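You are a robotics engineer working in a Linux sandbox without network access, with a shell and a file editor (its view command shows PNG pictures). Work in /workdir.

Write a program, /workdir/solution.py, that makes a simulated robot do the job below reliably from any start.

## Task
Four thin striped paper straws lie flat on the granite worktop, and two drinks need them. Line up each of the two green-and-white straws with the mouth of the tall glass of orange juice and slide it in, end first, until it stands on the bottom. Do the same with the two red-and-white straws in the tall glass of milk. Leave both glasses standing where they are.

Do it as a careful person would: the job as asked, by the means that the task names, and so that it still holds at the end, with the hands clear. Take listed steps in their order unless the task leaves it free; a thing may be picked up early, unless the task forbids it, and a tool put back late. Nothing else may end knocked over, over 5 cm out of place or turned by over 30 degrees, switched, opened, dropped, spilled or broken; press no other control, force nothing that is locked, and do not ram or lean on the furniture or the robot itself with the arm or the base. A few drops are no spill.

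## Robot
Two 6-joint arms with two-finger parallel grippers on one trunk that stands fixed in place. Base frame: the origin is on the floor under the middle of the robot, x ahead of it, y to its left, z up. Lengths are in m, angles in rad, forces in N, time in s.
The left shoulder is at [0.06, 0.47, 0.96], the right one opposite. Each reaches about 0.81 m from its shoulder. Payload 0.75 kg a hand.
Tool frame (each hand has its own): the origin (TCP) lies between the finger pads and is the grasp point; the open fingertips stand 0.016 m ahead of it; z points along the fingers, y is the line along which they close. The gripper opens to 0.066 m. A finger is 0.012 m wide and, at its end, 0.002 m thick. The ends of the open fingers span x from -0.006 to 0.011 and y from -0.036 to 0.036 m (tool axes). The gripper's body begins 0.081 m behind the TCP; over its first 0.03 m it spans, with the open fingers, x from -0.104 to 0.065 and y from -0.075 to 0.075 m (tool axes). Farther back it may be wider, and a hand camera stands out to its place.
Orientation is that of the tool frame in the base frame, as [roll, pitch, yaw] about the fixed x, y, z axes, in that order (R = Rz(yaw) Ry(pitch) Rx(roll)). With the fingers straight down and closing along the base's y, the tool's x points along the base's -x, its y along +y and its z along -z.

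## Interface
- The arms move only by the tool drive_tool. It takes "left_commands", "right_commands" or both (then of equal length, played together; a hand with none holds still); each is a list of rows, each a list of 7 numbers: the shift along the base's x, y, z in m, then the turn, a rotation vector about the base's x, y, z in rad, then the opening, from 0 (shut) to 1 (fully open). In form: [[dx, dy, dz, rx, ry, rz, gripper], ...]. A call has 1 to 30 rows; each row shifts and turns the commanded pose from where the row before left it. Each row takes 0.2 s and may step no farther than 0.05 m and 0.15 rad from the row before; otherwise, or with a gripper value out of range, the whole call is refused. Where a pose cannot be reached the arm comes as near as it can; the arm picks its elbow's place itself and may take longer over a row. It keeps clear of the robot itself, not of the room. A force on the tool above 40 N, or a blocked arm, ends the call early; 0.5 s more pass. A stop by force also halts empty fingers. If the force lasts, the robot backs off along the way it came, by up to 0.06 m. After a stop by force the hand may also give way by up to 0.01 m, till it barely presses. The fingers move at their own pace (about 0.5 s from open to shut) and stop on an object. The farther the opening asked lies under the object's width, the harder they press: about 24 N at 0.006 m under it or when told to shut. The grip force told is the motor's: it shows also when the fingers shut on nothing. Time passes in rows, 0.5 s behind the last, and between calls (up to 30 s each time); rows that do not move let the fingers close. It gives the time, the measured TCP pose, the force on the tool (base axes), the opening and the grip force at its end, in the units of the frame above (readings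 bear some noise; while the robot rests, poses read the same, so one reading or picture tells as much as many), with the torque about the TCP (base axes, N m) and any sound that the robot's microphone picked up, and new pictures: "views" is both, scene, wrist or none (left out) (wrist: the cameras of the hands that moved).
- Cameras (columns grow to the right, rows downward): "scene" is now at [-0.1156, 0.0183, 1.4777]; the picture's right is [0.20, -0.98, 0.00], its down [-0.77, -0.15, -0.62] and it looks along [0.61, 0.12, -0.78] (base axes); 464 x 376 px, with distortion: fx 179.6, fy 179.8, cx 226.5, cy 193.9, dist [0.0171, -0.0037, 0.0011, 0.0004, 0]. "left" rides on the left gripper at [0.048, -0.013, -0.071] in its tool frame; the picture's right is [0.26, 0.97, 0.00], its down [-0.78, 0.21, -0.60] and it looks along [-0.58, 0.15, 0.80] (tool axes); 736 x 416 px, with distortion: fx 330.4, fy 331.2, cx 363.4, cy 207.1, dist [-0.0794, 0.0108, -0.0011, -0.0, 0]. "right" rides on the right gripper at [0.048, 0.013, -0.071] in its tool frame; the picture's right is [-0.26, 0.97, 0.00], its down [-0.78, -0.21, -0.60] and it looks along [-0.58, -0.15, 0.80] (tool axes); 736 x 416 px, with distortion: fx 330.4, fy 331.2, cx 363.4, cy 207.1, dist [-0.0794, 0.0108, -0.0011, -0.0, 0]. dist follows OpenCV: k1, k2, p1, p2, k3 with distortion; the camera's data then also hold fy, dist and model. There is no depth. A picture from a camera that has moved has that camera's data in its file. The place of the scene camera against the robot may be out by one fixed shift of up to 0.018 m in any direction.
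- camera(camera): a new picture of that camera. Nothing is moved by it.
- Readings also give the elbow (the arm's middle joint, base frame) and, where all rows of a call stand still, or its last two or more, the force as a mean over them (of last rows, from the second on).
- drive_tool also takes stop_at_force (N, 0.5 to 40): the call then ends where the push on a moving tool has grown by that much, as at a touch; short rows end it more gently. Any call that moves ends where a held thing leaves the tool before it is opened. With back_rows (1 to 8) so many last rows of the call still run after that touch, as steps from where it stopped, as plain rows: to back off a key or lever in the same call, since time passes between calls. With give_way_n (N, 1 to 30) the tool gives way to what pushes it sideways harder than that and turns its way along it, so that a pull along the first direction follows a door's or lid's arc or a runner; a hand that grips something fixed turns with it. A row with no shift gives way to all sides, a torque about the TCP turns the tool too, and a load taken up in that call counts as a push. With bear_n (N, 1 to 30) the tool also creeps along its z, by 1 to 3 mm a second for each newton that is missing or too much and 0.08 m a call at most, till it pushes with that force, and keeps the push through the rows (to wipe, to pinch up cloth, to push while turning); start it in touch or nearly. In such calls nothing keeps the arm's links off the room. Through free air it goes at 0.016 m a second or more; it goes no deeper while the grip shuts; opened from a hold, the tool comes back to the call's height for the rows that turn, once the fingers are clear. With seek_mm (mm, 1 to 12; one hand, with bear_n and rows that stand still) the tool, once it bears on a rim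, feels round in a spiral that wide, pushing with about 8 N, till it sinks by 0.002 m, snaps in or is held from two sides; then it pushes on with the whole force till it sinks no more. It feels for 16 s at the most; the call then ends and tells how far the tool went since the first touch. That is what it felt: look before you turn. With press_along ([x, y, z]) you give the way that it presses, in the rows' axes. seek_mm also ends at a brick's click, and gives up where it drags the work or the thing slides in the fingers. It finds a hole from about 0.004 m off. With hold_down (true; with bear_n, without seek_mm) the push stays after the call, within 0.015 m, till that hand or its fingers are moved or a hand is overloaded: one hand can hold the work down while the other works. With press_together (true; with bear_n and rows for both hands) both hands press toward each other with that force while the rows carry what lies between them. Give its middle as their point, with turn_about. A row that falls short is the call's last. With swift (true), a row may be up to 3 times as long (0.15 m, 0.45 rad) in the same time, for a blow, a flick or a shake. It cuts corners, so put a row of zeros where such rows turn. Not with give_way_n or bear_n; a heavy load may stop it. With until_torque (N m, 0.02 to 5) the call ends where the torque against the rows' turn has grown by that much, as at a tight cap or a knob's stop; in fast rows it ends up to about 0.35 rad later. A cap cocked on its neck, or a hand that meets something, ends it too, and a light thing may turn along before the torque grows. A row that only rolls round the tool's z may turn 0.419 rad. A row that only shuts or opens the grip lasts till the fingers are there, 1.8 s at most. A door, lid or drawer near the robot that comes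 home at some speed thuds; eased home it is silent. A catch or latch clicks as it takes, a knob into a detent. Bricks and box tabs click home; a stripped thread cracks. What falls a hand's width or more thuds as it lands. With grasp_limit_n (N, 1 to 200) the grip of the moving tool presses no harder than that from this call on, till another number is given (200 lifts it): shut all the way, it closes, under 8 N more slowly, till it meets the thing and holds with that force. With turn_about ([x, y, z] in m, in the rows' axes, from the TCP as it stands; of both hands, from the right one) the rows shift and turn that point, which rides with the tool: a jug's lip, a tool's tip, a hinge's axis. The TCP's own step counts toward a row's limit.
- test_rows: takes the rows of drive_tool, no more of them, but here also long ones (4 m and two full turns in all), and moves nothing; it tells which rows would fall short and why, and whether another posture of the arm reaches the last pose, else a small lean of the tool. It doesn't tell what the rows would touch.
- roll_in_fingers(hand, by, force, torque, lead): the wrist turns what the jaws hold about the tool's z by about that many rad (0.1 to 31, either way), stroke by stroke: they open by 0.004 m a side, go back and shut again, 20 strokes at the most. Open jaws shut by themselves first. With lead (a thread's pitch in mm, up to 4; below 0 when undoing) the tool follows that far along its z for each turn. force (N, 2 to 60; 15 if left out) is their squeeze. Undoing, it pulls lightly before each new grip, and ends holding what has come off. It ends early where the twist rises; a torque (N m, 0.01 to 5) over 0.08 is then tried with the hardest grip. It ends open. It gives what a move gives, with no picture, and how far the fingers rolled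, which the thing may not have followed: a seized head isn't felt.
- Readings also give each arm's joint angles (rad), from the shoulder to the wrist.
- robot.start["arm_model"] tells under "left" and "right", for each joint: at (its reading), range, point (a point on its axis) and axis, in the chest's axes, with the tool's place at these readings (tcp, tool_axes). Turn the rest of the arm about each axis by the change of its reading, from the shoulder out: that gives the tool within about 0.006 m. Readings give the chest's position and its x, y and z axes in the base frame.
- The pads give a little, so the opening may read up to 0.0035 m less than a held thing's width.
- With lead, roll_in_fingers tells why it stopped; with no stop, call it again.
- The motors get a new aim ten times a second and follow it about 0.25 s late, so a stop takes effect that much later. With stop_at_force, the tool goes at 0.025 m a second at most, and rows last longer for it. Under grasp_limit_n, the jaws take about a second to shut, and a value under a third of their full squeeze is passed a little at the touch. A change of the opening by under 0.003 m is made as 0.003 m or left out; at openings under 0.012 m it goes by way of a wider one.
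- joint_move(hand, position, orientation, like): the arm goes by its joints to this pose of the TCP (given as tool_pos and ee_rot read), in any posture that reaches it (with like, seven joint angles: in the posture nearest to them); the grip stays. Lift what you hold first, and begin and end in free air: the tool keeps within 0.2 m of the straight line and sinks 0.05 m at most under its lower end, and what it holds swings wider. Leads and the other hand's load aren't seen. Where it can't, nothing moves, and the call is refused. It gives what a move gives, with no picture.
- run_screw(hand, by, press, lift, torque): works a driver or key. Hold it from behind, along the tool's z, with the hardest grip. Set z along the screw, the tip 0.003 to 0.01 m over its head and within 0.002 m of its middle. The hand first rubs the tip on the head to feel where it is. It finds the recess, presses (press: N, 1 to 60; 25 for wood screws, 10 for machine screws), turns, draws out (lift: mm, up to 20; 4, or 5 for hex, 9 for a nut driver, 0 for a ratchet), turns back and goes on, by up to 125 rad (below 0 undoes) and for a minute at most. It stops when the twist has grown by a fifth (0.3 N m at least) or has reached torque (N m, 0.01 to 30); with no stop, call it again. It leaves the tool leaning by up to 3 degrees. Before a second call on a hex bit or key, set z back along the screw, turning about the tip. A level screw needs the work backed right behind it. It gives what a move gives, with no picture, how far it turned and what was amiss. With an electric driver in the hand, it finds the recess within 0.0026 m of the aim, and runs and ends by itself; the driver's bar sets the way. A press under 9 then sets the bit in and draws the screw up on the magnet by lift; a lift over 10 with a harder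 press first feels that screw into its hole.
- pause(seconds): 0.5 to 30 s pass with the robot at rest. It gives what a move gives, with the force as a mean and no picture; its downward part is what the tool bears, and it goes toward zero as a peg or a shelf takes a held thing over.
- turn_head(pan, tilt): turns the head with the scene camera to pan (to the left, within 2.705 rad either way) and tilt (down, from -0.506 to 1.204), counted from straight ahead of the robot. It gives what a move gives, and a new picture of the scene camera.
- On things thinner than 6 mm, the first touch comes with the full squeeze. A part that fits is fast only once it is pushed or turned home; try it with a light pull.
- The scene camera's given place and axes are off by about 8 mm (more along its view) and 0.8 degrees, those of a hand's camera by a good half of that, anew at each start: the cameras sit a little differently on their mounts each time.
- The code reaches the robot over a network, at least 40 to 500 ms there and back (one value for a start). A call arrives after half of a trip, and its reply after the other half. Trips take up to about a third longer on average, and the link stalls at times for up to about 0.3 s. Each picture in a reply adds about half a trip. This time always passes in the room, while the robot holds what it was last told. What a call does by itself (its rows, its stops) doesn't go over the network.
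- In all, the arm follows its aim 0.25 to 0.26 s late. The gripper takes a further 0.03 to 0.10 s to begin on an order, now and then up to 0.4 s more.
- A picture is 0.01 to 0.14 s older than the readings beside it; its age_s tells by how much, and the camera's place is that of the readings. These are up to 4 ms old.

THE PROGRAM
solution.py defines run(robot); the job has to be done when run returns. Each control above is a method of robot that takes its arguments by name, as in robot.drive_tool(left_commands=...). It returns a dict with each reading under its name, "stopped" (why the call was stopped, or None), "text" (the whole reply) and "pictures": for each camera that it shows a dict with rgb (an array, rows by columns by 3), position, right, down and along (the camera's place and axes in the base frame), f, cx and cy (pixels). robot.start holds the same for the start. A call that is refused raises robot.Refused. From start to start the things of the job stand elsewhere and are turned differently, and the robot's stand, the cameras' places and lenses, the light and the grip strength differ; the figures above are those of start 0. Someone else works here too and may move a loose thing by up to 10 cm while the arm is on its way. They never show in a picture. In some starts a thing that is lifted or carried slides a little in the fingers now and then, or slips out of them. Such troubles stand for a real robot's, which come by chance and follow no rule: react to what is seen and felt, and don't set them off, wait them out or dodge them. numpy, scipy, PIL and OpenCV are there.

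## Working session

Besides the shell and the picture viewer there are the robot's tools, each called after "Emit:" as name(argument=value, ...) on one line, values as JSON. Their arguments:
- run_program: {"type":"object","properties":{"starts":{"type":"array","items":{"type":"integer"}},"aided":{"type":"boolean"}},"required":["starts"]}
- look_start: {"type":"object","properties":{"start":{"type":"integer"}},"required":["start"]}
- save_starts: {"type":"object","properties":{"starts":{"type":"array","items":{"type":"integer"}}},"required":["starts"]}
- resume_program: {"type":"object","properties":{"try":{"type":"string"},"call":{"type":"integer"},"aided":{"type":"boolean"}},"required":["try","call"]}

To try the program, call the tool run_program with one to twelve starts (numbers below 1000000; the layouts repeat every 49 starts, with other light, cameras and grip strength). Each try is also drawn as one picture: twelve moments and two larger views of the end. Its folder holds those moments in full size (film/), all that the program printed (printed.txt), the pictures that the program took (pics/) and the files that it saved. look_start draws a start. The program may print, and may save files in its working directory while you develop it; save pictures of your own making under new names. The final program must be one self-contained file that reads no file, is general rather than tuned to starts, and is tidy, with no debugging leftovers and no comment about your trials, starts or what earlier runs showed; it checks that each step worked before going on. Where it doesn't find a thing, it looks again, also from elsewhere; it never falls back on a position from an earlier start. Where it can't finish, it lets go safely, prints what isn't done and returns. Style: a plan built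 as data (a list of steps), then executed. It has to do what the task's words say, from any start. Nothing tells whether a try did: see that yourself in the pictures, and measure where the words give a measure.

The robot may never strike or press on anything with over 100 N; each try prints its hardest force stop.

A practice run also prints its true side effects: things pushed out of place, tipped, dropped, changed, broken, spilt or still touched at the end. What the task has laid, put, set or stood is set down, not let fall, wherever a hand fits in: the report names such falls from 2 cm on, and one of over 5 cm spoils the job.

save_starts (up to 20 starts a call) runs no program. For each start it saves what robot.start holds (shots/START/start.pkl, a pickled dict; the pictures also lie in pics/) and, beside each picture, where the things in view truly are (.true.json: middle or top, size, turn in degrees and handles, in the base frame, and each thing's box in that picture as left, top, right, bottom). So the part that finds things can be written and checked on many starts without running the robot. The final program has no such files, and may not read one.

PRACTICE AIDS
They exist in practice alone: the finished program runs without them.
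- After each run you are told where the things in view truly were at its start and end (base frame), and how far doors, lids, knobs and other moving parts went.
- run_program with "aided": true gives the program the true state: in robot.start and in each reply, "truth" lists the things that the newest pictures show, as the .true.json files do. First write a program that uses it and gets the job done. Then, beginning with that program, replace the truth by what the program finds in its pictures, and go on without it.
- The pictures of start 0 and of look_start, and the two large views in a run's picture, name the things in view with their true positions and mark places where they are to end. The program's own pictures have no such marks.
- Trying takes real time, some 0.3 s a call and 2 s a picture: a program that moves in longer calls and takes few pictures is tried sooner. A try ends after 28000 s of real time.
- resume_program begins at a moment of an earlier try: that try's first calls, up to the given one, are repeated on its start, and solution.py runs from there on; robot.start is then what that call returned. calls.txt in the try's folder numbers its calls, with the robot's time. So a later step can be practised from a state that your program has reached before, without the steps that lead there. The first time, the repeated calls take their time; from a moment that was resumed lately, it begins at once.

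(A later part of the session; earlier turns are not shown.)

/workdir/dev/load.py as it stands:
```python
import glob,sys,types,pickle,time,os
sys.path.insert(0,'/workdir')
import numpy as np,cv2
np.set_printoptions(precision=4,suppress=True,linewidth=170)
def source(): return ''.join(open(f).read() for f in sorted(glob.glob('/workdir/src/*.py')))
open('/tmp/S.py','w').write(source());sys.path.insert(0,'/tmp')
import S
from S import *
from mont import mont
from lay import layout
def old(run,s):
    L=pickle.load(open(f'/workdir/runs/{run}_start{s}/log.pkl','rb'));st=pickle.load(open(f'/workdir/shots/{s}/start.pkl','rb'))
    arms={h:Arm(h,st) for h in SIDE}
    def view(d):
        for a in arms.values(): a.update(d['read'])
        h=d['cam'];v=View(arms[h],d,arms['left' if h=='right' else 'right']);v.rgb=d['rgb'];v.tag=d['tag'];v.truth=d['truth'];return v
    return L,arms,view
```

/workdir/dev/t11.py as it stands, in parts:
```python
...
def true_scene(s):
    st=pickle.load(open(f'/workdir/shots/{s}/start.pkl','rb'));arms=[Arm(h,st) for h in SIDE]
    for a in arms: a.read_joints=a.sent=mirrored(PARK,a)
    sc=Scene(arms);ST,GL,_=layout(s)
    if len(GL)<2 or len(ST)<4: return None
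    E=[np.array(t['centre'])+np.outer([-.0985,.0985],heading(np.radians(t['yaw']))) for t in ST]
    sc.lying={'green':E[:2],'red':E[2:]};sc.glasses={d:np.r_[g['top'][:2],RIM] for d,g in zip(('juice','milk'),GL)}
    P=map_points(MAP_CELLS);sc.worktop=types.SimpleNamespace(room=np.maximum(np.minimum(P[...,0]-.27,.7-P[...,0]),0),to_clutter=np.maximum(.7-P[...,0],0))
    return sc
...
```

```bash
cd /workdir && sed -i 's/P=map_points(MAP_CELLS)/P=map_layer(TOP)/' dev/t11.py && time OMP_NUM_THREADS=1 python dev/t53.py
```

```text
 0 g1 l cost 0.7 p 10 r  8 i3.8 |  1.0  0.2  0.0 |  1.2  0.7  0.2 |  2.4  1.3  0.3 |  3.4  2.3  1.0
 1 r1 r cost 0.5 p  0 r  8 i3.6 |  0.8  0.1  0.0 |  1.0  0.2  0.0 |  1.4  0.3  0.0 |  2.3  1.0  0.2
3 skip
 7 r1 r cost 0.7 p 10 r  8 i3.8 |  1.1  0.2  0.0 |  1.3  0.2  0.0 |  2.5  0.5  0.0 |  2.8  1.1  0.2
 8 r1 r cost 4.6 p 10 r 22 i3.6 |    -    -    - |    -    -    - |    -    -    - |    -    -    -
 9 g1 l cost 0.5 p -0 r  8 i3.8 |  0.3  0.0  0.0 |  0.3  0.0  0.0 |  0.2  0.0  0.0 |  0.1 -0.0 -0.0
10 skip
12 skip
15 g1 l cost 0.5 p  0 r  8 i3.7 |  1.3 -0.0 -0.0 |  1.7  0.1  0.0 |  1.6  0.2  0.2 |  2.2  1.0  0.4
21 g1 l cost 2.8 p-10 r 15 i7.7 |    -  4.3  0.8 |    -  4.6  0.7 |    -  2.9  1.0 |    -  2.8  0.8
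22 r1 r cost 3.9 p-10 r 22 i3.8 |    -    -  1.2 |    -    -  1.7 |    -    -  1.8 |    -    -  2.9
27 g1 l cost 4.0 p-10 r 22 i4.0 |    -    -  2.6 |    -    -  2.3 |    -    -  2.3 |    -    -  2.8
28 r1 r cost 3.5 p 30 r  8 i4.3 |  4.8  3.0  1.9 |    -  5.3  2.7 |    -    -  2.5 |    -    -  2.7
31 g1 l cost 2.0 p 10 r 15 i3.8 |  1.0  1.0  0.1 |  1.7  1.2  0.1 |  2.2  2.2  0.1 |    -    -  0.3
35 g1 l cost 1.5 p 10 r  8 i3.9 |  2.2  1.0  0.1 |  2.4  1.2  0.2 |  5.5  2.4  1.0 |  7.2  4.2  3.5
42 r1 r cost 2.2 p-10 r 15 i3.9 |    -  2.1  0.5 |    -  2.5  0.1 |    -  2.8  0.5 |  3.9  1.4  0.6
48 g1 l cost 0.8 p -0 r  8 i3.7 |  2.1  0.3 -0.0 |  1.2  0.4 -0.0 |  1.0  0.1 -0.0 |  0.4 -0.0 -0.0
48 r1 r cost 2.2 p-10 r 15 i3.8 |  2.3  0.6  0.2 |  3.2  1.0  0.0 |  5.7  1.9  0.4 |  5.9  3.0  1.9
real	3m27.919s
user	6m43.357s
sys	0m0.298s
```

```bash
cd /workdir; ls; ls src dev; wc -l src/*; cat build.sh
```

```text
__pycache__
build.sh
dev
dump.py
lay.py
mont.py
pics
runs
shots
solution.py
src
start0
dev:
closings.py
ed.py
exp_dent.py
exp_grip2.py
exp_grip3.py
exp_grip4.py
exp_grip5.py
exp_grip6.py
exp_sync.py
explib.py
feels.py
feels2.py
grip.py
hook.py
kin.py
load.py
plot.py
replay.py
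rp.py
slam0.py
squeeze.py
t1.py
t10.py
t11.py
t12.py
t13.py
t2.py
t20.py
t21.py
t22.py
t23.py
t3.py
t30.py
t31.py
t32.py
t33.py
t34.py
t35.py
t36.py
t37.py
t38.py
t39.py
t4.py
t40.py
t41.py
t42.py
t43.py
t44.py
t45.py
t46.py
t47.py
t48.py
t49.py
t5.py
t50.py
t51.py
t52.py
t53.py
t6.py
t7.py
t8.py
t9.py

src:
a_geometry.py
b_arm.py
c_views.py
d_find.py
e_plan.py
f_job.py
  142 src/a_geometry.py
   87 src/b_arm.py
  276 src/c_views.py
  216 src/d_find.py
  307 src/e_plan.py
  540 src/f_job.py
 1568 total
#!/bin/sh
cd /workdir; cat src/*.py > solution.py; [ "$1" = final ] || cat dev/hook.py >> solution.py; python -m py_compile solution.py && wc -l solution.py
```

```bash
cd /workdir; cat src/f_job.py
```

```text
# ---------------------------------------------------------------- doing the job

# Joint readings of the left arm; the right one mirrors them.
PARK = np.array([0.19, -0.52, 1.57, 0.0, 2.05, 0.19])
SURVEY = np.array([[-0.40, -0.37, 1.50, 0, 1.96, -0.35], [-0.82, 0.29, 0.81, 0, 1.89, 0.10],
                   [-0.74, 0.35, 0.65, 0, 1.74, -1.70], [-0.27, -0.17, 1.36, 0, 1.31, 2.70],
                   [-0.70, 0.39, 0.63, 0, 1.27, 2.40]])
# A firm grip flattens a paper straw, and a force limit acts too late on so thin a thing.
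# Near shut, the fingers can aim only at twice their last opening less whole steps, and they
# squeeze fully if they rest on a thing wider than asked.  So a little more than their aim is
# asked, again and again, till that aim lies just under the straw's width.
NEAR_OPENING, PINCH_WIDTH, AIM_STEP, PINCH_TRIES, PINCH_FAULTS = 0.013, 0.0055, 0.002, 45, 8
LEANING, LEANING_OPENING = 0.1, 0.0105
HOLDING_FORCE, DRAG_FORCE, FAINT_FORCE, GRIP_STIFFNESS = 1.0, 1.2, 0.5, 3800.0
# Shoulder and elbow begin to follow only once their reading lies this far over their command.
LAG_FORWARD = np.array([np.inf, 0.008, 0.005, np.inf, np.inf, np.inf])
LAG_BACKWARD = np.array([-np.inf, 0.037, 0.012, -np.inf, -np.inf, -np.inf])
STRETCHED = 0.7  # With the elbow straighter than this, a brisk move reads as a great force.
ATTEMPTS = 8


def mirrored(joints, arm):
    side = SIDE[arm.hand]
    return joints * [side, 1, 1, side, 1, side]


def glass_outline(mouth, radius=GLASS_RADIUS):
    ring = radius * heading(np.arange(6) * np.pi / 3)
    return np.concatenate([mouth + ring, mouth + ring[::2] + (BOTTOM + 0.02 - RIM) * UP])


class Job:
    """The steps of the plan, and the moves and looks that they are made of."""

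    def __init__(self, robot):
        self.robot = robot
        self.arms = [Arm(hand, robot.start) for hand in SIDE]
        self.scene = Scene(self.arms)
        self.worker, self.watcher = self.arms
        self.load_colour = None
        self.way = None
        self.trail = []  # the poses passed on the way down into a glass
        self.used_eyes = []  # where the present stage has looked from
        self.swings = itertools.cycle([0.0, 0.2, 0.1])
        self.counted = dict.fromkeys(DRINKS, 0)

    # -- moves

    def move(self, arm, control, **arguments):
        """One call that moves this arm; anything but its plain end is trouble."""
        try:
            reply = getattr(self.robot, control)(**arguments)
            for each in self.arms:
                each.update(reply)
            fault = reply["stopped"] or ("out of reach" if "out of reach" in reply["text"] else None)
        except self.robot.Refused as refusal:
            fault = "refused, %s" % refusal
        if fault:
            arm.sent, arm.anchored = arm.read_joints, False
            raise Trouble("the %s arm stopped: %s" % (arm.hand, fault))

    def anchor(self, arm):
        """Command the arm to where it is, so that its command is known exactly."""
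        arm.sent, arm.anchored = np.clip(arm.read_joints, JOINT_LOW, JOINT_HIGH), True
        position, axes, _, _ = forward(arm.hand, arm.sent)
        with contextlib.suppress(Trouble):
            self.move(arm, "joint_move", hand=arm.hand, position=position.tolist(),
                      orientation=Rotation.from_matrix(axes).as_euler("xyz").tolist(),
                      like=np.insert(arm.sent, 2, 0).tolist())

    def send(self, arm, nodes, opening=None):
        """Command these joint readings one after the other; the tool goes straight between them."""
        arm.asked_opening = arm.asked_opening if opening is None else opening
        grip = float(min(arm.asked_opening / FULL_OPENING, 1.0))
        nodes = np.clip(nodes, JOINT_LOW - 0.04, JOINT_HIGH + 0.04)
        positions, axes, _, _ = forward(arm.hand, np.vstack([arm.sent, nodes]))
        rows = []
        for shift, spin in zip(np.diff(positions, axis=0), turn_between(axes[:-1], axes[1:])):
            count = int(max(np.linalg.norm(shift) / 0.04, np.linalg.norm(spin) / 0.13)) + 1
            rows += [(np.r_[shift, spin] / count).tolist() + [grip]] * count
        for first in range(0, len(rows), 30):
            self.move(arm, "drive_tool", **{arm.hand + "_commands": rows[first:first + 30]})
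        arm.sent = nodes[-1]

    def grip(self, arm, opening):
        self.send(arm, [arm.sent], opening)

    def sweep(self, arm, nodes, opening=None):
        """Move evenly through these joint readings, in free air."""
        if not arm.anchored:
            self.anchor(arm)
        between = []
        for last, node in zip([arm.sent, *nodes], nodes):
            positions, axes, _, _ = forward(arm.hand, along([last, node], 41))
            length = np.linalg.norm(np.diff(positions, axis=0), axis=1).max() * 40
            angle = np.linalg.norm(turn_between(axes[:-1], axes[1:]), axis=1).max() * 40
            rows = max(length / 0.039, angle / 0.128, np.abs(node - last).max() / 0.2)
            count = int(rows * (2 if min(last[2], node[2]) < STRETCHED else 1)) + 1
            between.extend(along([last, node], count + 1)[1:])
        self.send(arm, between, opening)

    def travel(self, arm, joints, opening=None):
        """Go to these true joint angles by a free way."""
        arm.asked_opening = arm.asked_opening if opening is None else opening
        self.sweep(arm, self.scene.route(arm, joints) - arm.errors[:6])

    def park(self, arm):
        joints = mirrored(PARK, arm) + arm.errors[:6]
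        if np.abs(arm.joints - joints).max() > 0.2:
            self.travel(arm, joints, FULL_OPENING if arm.load is None else None)

    def nudge(self, arm, position, axes, lowering=False):
        """Move the command by what the tool lacks to this true pose, which makes up for its sag.

        First the play is taken up, within which friction keeps a joint from following.
        """
        lack, lag = arm.lack(position, axes), arm.read_joints - arm.sent
        lag = np.where(lack > 0.003, np.minimum(lag, LAG_FORWARD), lag)
        if not lowering:
            lag = np.where(lack < -0.003, np.maximum(lag, LAG_BACKWARD), lag)
        taut = arm.read_joints - lag
        self.send(arm, [taut, taut + lack] if np.abs(taut - arm.sent).max() > 0.005 else [taut + lack])

    def settle(self, arm, position, axes, tries=3):
        """Nudge until the fingertips, or the free end of a held straw, are where they belong."""
        point = GRIP if arm.load is None else arm.load[1]
        for _ in range(tries):
            now, now_axes = arm.pose()
            miss = position + axes @ point - now - now_axes @ point
            if np.hypot(*miss[:2]) < 0.002 and abs(miss[2]) < 0.008:
                break
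            self.nudge(arm, position, axes)

    def rise(self, arm, height):
        """Bring the fingertips straight up to this height over the worktop."""
        position, axes = arm.pose()
        self.nudge(arm, np.r_[position[:2], TOP + FINGERTIP + height], axes)

    def feel_down(self, arm, position, axes, depth=0.01):
        """Lower the tool till it bears on something or is `depth` past this pose, then ease off.

        Gives the height over the pose at which it stopped.
        """
        height, followed, stalls = arm.pose()[0][2] - position[2], None, 0
        for _ in range(20):
            self.nudge(arm, position + (height - 0.0035) * UP, axes, lowering=True)
            last, height = height, arm.pose()[0][2] - position[2]
            stalls = stalls + 1 if last - height < 0.0012 else 0
            if followed is None or stalls == 0 or height > last + 0.002:
                followed = arm.sent
            if height < -depth:
                return height
            if stalls >= (2 if height < 0.008 else 3):
                self.send(arm, [followed])
                return height
        raise Trouble("the %s hand does not come down" % arm.hand)

    def lower_to_top(self, arm, position, axes):
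        self.settle(arm, position + 0.012 * approach(axes), axes)
        if self.feel_down(arm, position, axes) > 0.01:
            raise Trouble("the fingers met something over the worktop")

    def feels_straw(self, arm):
        for _ in range(3):
            if arm.squeeze > FAINT_FORCE:
                return True
            self.grip(arm, arm.asked_opening)
        return False

    def raise_command(self, arm, height):
        position, axes, _, _ = forward(arm.hand, arm.sent)
        self.send(arm, [inverse(arm.hand, position + height * UP, axes)])

    def ease_off(self, arm):
        """Take the weight off the fingertips, till they no longer drag on the worktop."""
        ceiling = arm.pose()[0][2] + 0.0005
        for _ in range(6):
            if arm.squeeze < DRAG_FORCE or arm.pose()[0][2] > ceiling:
                return
            self.raise_command(arm, 0.003)

    def close_on_straw(self, arm):
        """Square the straw between the fingers without pressing it, then press it lightly.

        Leaning fingers wedge the straw while one of them drags, so they are kept just off the worktop.
        """
        floor, leaning = arm.fingertip_height, abs(arm.pose()[1][2, 1]) > LEANING
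        squared, dragging, faults = False, False, 0
        self.ease_off(arm)
        for count in range(PINCH_TRIES):
            narrowest = PINCH_WIDTH - 0.001 if squared and not dragging else PINCH_WIDTH + 0.0002
            aim = narrowest + (2 * arm.opening - narrowest) % AIM_STEP
            with contextlib.suppress(Trouble):  # A grip that grazes the straw is told as a loss.
                self.grip(arm, min(max(aim + 0.0008, PINCH_WIDTH), arm.opening - 0.0032))
            spare, lifted = arm.opening - PINCH_WIDTH, arm.fingertip_height - floor
            empty = spare < -0.00055 and arm.squeeze < FAINT_FORCE
            dragging, too_high = leaning and lifted < 0.0002, lifted > 0.0014
            squared = (squared or (spare < 0.00085 and not dragging)) and not empty
            if spare > 0.00035:
                self.ease_off(arm)
            elif lifted < 0.0018 and arm.squeeze > max(HOLDING_FORCE, (spare + 0.0002) * GRIP_STIFFNESS):
                return
            faults += empty or too_high
            if faults > PINCH_FAULTS:
                break
            self.grip(arm, LEANING_OPENING + 0.0005 * (count % 3) if leaning else NEAR_OPENING + 0.001 * (count % 3))
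            if too_high:
                position, axes = arm.pose()
                self.nudge(arm, position - 0.002 * UP, axes, lowering=True)
                dragging = True
            elif dragging:
                self.raise_command(arm, 0.0015)
        raise Trouble("the fingers missed the straw")

    # -- looks

    def picture(self, arm):
        picture = self.robot.camera(camera=arm.hand)["pictures"][arm.hand]
        view = View(arm, picture, self.scene.other(arm))
        if self.scene.worktop:
            self.scene.worktop.add(view)
        return view

    def look_at(self, arm, points, other_poses=()):
        """A picture of these points, from a place that this stage has not used yet."""
        self.travel(arm, self.scene.viewpoint(arm, points, other_poses, self.used_eyes), FULL_OPENING)
        view = self.picture(arm)
        self.used_eyes = self.used_eyes[-2:] + [view.eye]
        return view

    def look_around(self):
        """Pictures of the whole worktop from both hands, from other places each time."""
        views, shift = [], next(self.swings) * np.array([1, -0.3, 0, 0, 0, -1])
        for arm in self.arms:
            self.park(self.scene.other(arm))
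            for joints in SURVEY + shift:
                self.travel(arm, mirrored(joints, arm) + arm.errors[:6], FULL_OPENING)
                views.append(self.picture(arm))
        return views

    def note_lying(self, views, colour):
        """Bring the list of lying straws up to date with these views."""
        straws = []
        for straw in self.scene.lying[colour]:
            refined = refine_lying(views, colour, straw)
            if refined is not None or straw_shown(views, colour, straw)[1] < 0.25:
                straws.append(straw if refined is None else refined)
        self.scene.lying[colour] = []
        for straw in straws + find_lying(views, colour):
            if not any(same_straw(straw, known) for known in self.scene.lying[colour]):
                self.scene.lying[colour].append(straw)

    def note_glass(self, views, drink):
        """Bring a glass's place up to date; gives how far it has shifted, or None if it is not seen."""
        mouth = find_glass(views, drink, self.scene.glasses[drink])
        if mouth is None:
            return None
        shift, self.scene.glasses[drink] = mouth - self.scene.glasses[drink], mouth
        self.scene.standing[drink] = [ends + shift for ends in self.scene.standing[drink]]
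        return shift

    def note_standing(self, views, colour):
        drink, most = DRINKS[colour], 2 - len(self.scene.lying[colour])
        straws = find_standing(views, colour, self.scene.glasses[drink], most)
        self.counted[colour] = len(straws)
        # Straws that were put in but are not seen now are still kept clear of.
        unseen = self.scene.standing[drink] if len(straws) < most else []
        self.scene.standing[drink] = straws + unseen[:2]

    def held_straw(self):
        position, axes = self.worker.pose()
        return position + self.worker.load @ axes.T

    def find_load(self, seen, above=0.0):
        """The straw in the worker's fingers, by the watcher's view and the worker's own, or None."""
        views = [seen, self.picture(self.worker)]
        return find_held(views, self.load_colour, self.worker.pose(), self.worker.load, above)

    def measure_load(self, seen):
        """Bring the straw's place in the fingers up to date; gives how far it has shifted."""
        load = self.find_load(seen, OVER_DRINK)
        if load is None:
            raise Trouble("the straw is not seen in the fingers")
        shift, self.worker.load = np.abs(load - self.worker.load).max(), load
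        return shift

    def holds_straw(self):
        """Tell by the squeeze or, where that is too faint, by a look."""
        arm = self.worker
        if arm.load is not None and not self.feels_straw(arm):
            arm.load = self.find_load(self.look_at(self.watcher, along(self.held_straw(), 9)))
        return arm.load is not None

    def sight_straw(self, grasp, position, axes, straw):
        """Correct a grasp's pose, and the straw's ends, by a picture from close over them."""
        view = self.picture(grasp.arm)
        seen = refine_lying([view], self.load_colour, straw)
        if seen is None or distance_to_segment(along(seen, 9)[1:-1], straw).max() > 0.008:
            self.note_lying([view], self.load_colour)
            raise Trouble("the straw is not where it was")
        swing = about(2, np.cross(unit(straw[1] - straw[0]), unit(seen[1] - seen[0]))[2])
        return seen[0] + swing @ (position - straw[0]), swing @ axes, seen

    # -- steps

    def unfold(self):
        for arm in self.arms:
            park = mirrored(PARK, arm)
            self.sweep(arm, [np.r_[arm.joints[0], park[1:5], arm.joints[5]], park], FULL_OPENING)

    def survey(self):
        self.scene.worktop = None
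        views = self.look_around()
        self.scene.worktop = Worktop(self.arms, views)
        glasses = {drink: find_glass(views, drink) for drink in DRINKS.values()}
        if any(mouth is None for mouth in glasses.values()):
            raise Trouble("a glass was not found")
        self.scene.glasses = glasses
        self.scene.lying = {colour: find_lying(views, colour) for colour in DRINKS}

    def inspect_glass(self, colour):
        if self.worker.load is not None:
            return
        mouth = self.scene.glasses[DRINKS[colour]]
        points = np.r_[glass_outline(mouth), glass_outline(mouth + 0.06 * UP, 0.05)[:6]]
        views = [self.look_at(arm, points) for arm in self.arms]
        self.note_glass(views, DRINKS[colour])
        self.note_standing(views, colour)

    def take_stock(self, colour):
        """Search for a straw that is neither lying, nor held, nor standing where it was seen."""
        def missing():
            return 2 - len(self.scene.lying[colour]) - self.counted[colour] - (self.worker.load is not None)

        if missing() > 0 and self.worker.load is None:
            self.inspect_glass(colour)
            if missing() > 0:
                views = self.look_around()
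                for each, drink in DRINKS.items():
                    self.note_glass(views, drink)
                    self.note_lying(views, each)

    def pick_up(self, colour):
        if self.worker.load is not None:
            if self.load_colour == colour:
                return
            self.lay_down()
        scene, straws = self.scene, self.scene.lying[colour]
        if not straws:
            raise Trouble("no %s straw was found on the worktop" % colour)
        self.withdraw()
        grasp = scene.best_grasp(straws, DRINKS[colour], self.arms)
        if grasp is not None:
            self.pinch(grasp, colour)
            return
        grasps = [grasp for arm in self.arms for straw in straws
                  for grasp in scene.grasps(arm, straw, (0.03, 0.06, 0.09))]
        if not grasps:
            raise Trouble("no %s straw is within reach" % colour)
        self.pinch(min(grasps, key=lambda grasp: grasp.cost), colour)
        self.lay_down()
        raise Trouble("the straw first had to be laid within better reach")

    def pinch(self, grasp, colour):
        arm, scene = grasp.arm, self.scene
        self.worker, self.watcher, self.load_colour = arm, scene.other(arm), colour
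        (position, axes), straw = grasp.pose, grasp.straw
        scene.failed_pinches.append(position)
        self.travel(arm, arm.solve(position + HOVER * approach(axes), axes), LOOK_OPENING)
        for height in (HOVER, 0.025):
            self.settle(arm, position + height * approach(axes), axes, 2)
            position, axes, straw = self.sight_straw(grasp, position, axes, straw)
        arm.asked_opening = PINCH_OPENING
        # Of leaning fingers only the lower one can push the straw, so it is set down nearer to it.
        position = position + 0.009 * axes[2, 1] * axes[:, 1]
        self.lower_to_top(arm, position, axes)
        self.grip(arm, NEAR_OPENING)
        if abs(axes[2, 1]) > LEANING:
            self.feel_down(arm, position, axes)  # Closing has lifted the lower one of leaning fingers.
        self.close_on_straw(arm)
        self.rise(arm, 0.025)
        if not self.feels_straw(arm):
            self.feel_down(arm, position, axes)  # It may hang on faintly, and is not to fall.
            raise Trouble("the straw did not come up with the fingers")
        arm.load = grasp.load
        scene.lying[colour] = [each for each in scene.lying[colour] if each is not grasp.straw]
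        scene.failed_pinches.pop()
        self.rise(arm, HOVER + 0.01)

    def lay_down(self):
        arm, colour = self.worker, self.load_colour
        self.park(self.watcher)
        position, axes = self.scene.resting_place(arm, arm.load, DRINKS[colour])
        self.travel(arm, arm.solve(position + HOVER * UP, axes))
        self.settle(arm, position + 0.03 * UP, axes)
        self.lower_to_top(arm, position, axes)
        self.scene.lying[colour].append(position + arm.load @ axes.T)
        self.grip(arm, LOOK_OPENING)
        arm.load = None
        self.rise(arm, HOVER + 0.01)
        self.note_lying([self.picture(arm)], colour)

    def line_up(self, colour):
        arm, scene, drink = self.worker, self.scene, DRINKS[colour]
        self.park(self.watcher)
        way = self.way = scene.insertion(arm, arm.load, drink)
        if way is None:
            self.lay_down()
            raise Trouble("the straw does not go in as it was held")
        self.travel(arm, arm.solve(*way.pose(arm.load, 0.0)))
        self.settle(arm, *way.pose(arm.load, 0.0))
        points = np.r_[glass_outline(scene.glasses[drink]), along(self.held_straw(), 7)[2:],
                       way.feet[1] + np.outer([0.08, 0.11, 0.14], unit(way.leans[1]))]
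        ahead = [arm.solve(*way.pose(arm.load, 1.0)), arm.solve(*way.retreat(arm.load))]
        seen = self.look_at(self.watcher, points, ahead)
        shift, slip = self.note_glass([seen], drink), self.measure_load(seen)
        if shift is None:
            self.note_glass([self.look_at(self.watcher, glass_outline(scene.glasses[drink], 0.12))], drink)
        if shift is None or np.linalg.norm(shift) > 0.01:
            raise Trouble("the glass of %s is not where it was" % drink)
        if slip > 0.02:
            raise Trouble("the straw has shifted in the fingers")
        way.feet += shift
        self.settle(arm, *way.pose(arm.load, 0.0))

    def descend(self, shares):
        for share in shares:
            self.trail.append(self.worker.pose())
            self.settle(self.worker, *self.way.pose(self.worker.load, share), 2)

    def foot_in_glass(self, drink):
        return np.linalg.norm((self.held_straw()[1] - self.scene.glasses[drink])[:2]) < BORE_RADIUS + 0.002

    def enter(self, colour):
        self.descend((0.1, 0.25))
        seen = self.picture(self.watcher)
        shift, slip = self.note_glass([seen], DRINKS[colour]), self.measure_load(seen)
        if slip > 0.02 or (shift is not None and np.linalg.norm(shift) > 0.01):
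            raise Trouble("the straw or the glass has shifted")
        if not self.foot_in_glass(DRINKS[colour]):
            raise Trouble("the straw has missed the mouth")

    def slide_down(self, colour):
        arm = self.worker
        self.descend((0.45, 0.65, 0.82, 0.93))
        with contextlib.suppress(Trouble):  # On the bottom the straw may slide in the fingers.
            self.feel_down(arm, *self.way.pose(arm.load, 1.0), depth=0.0)
        self.measure_load(self.picture(self.watcher))
        if self.held_straw()[1, 2] > BOTTOM + 0.014:
            raise Trouble("the straw stopped short of the bottom")

    def let_go(self, colour):
        arm = self.worker
        self.scene.standing[DRINKS[colour]].append(self.held_straw()[::-1])
        position, axes = arm.pose()
        self.send(arm, [arm.sent] * 3, RELEASE_OPENING)
        arm.load, self.trail = None, []
        self.nudge(arm, position + self.way.withdrawal, axes)
        self.grip(arm, FULL_OPENING)

    def check_standing(self, colour, count):
        self.note_standing([self.picture(arm) for arm in self.arms], colour)
        if self.counted[colour] < count:
            raise Trouble("the straw is not seen standing in the glass")

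    def withdraw(self):
        for arm in (self.worker, self.watcher):
            self.park(arm)

    # -- after trouble

    def recover(self):
        """Bring the working hand back into free air, and find out whether it has its straw."""
        arm = self.worker
        while self.trail:
            self.settle(arm, *self.trail.pop(), 1 if self.trail else 3)
        if arm.pose()[0][2] < TOP + HOVER:
            if arm.load is None:
                self.grip(arm, PINCH_OPENING)
            self.rise(arm, HOVER + 0.01)
        self.holds_straw()

    def give_up(self):
        if self.worker.load is not None:
            self.lay_down()

    def attempt(self, name, action, *arguments):
        """Do one step; tells whether it worked."""
        try:
            getattr(self, action)(*arguments)
        except Trouble as trouble:
            print("%s: %s" % (name, trouble))
            return False
        return True

    def carry_out(self, stage):
        """Do a stage's steps, from the first one again after trouble; tells whether it is done."""
        self.used_eyes = []
        for _ in range(ATTEMPTS):
            for step in stage.steps:
                if not self.attempt(stage.name, *step):
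                    break
                if step is stage.steps[-1] or (stage.count and self.counted[stage.colour] >= stage.count):
                    return True
            self.attempt(stage.name, "recover")
        self.attempt(stage.name, "give_up")
        return False


@dataclass
class Stage:
    """Steps to be done in order; they end early once `count` straws of `colour` stand in their glass."""
    name: str
    steps: list
    colour: str = None
    count: int = 0


def build_plan():
    def straw_steps(colour, count):
        actions = ("take_stock", "pick_up", "line_up", "enter", "slide_down", "let_go")
        return [(action, colour) for action in actions] + [("check_standing", colour, count)]

    plan = [Stage("raise the hands", [("unfold",)]), Stage("survey the worktop", [("survey",)])]
    plan += [Stage("stand %s straw %d in the %s" % (colour, count, drink),
                   straw_steps(colour, count), colour, count)
             for colour, drink in DRINKS.items() for count in (1, 2)]
    plan += [Stage("see both %s straws in the %s" % (colour, drink),
                   [("inspect_glass", colour)] + straw_steps(colour, 2), colour, 2)
             for colour, drink in DRINKS.items()]
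    return plan + [Stage("take the hands clear", [("withdraw",)])]


def run(robot):
    job = Job(robot)
    for stage in build_plan():
        if (stage.count and not job.scene.glasses) or not job.carry_out(stage):
            print("not done:", stage.name)
```

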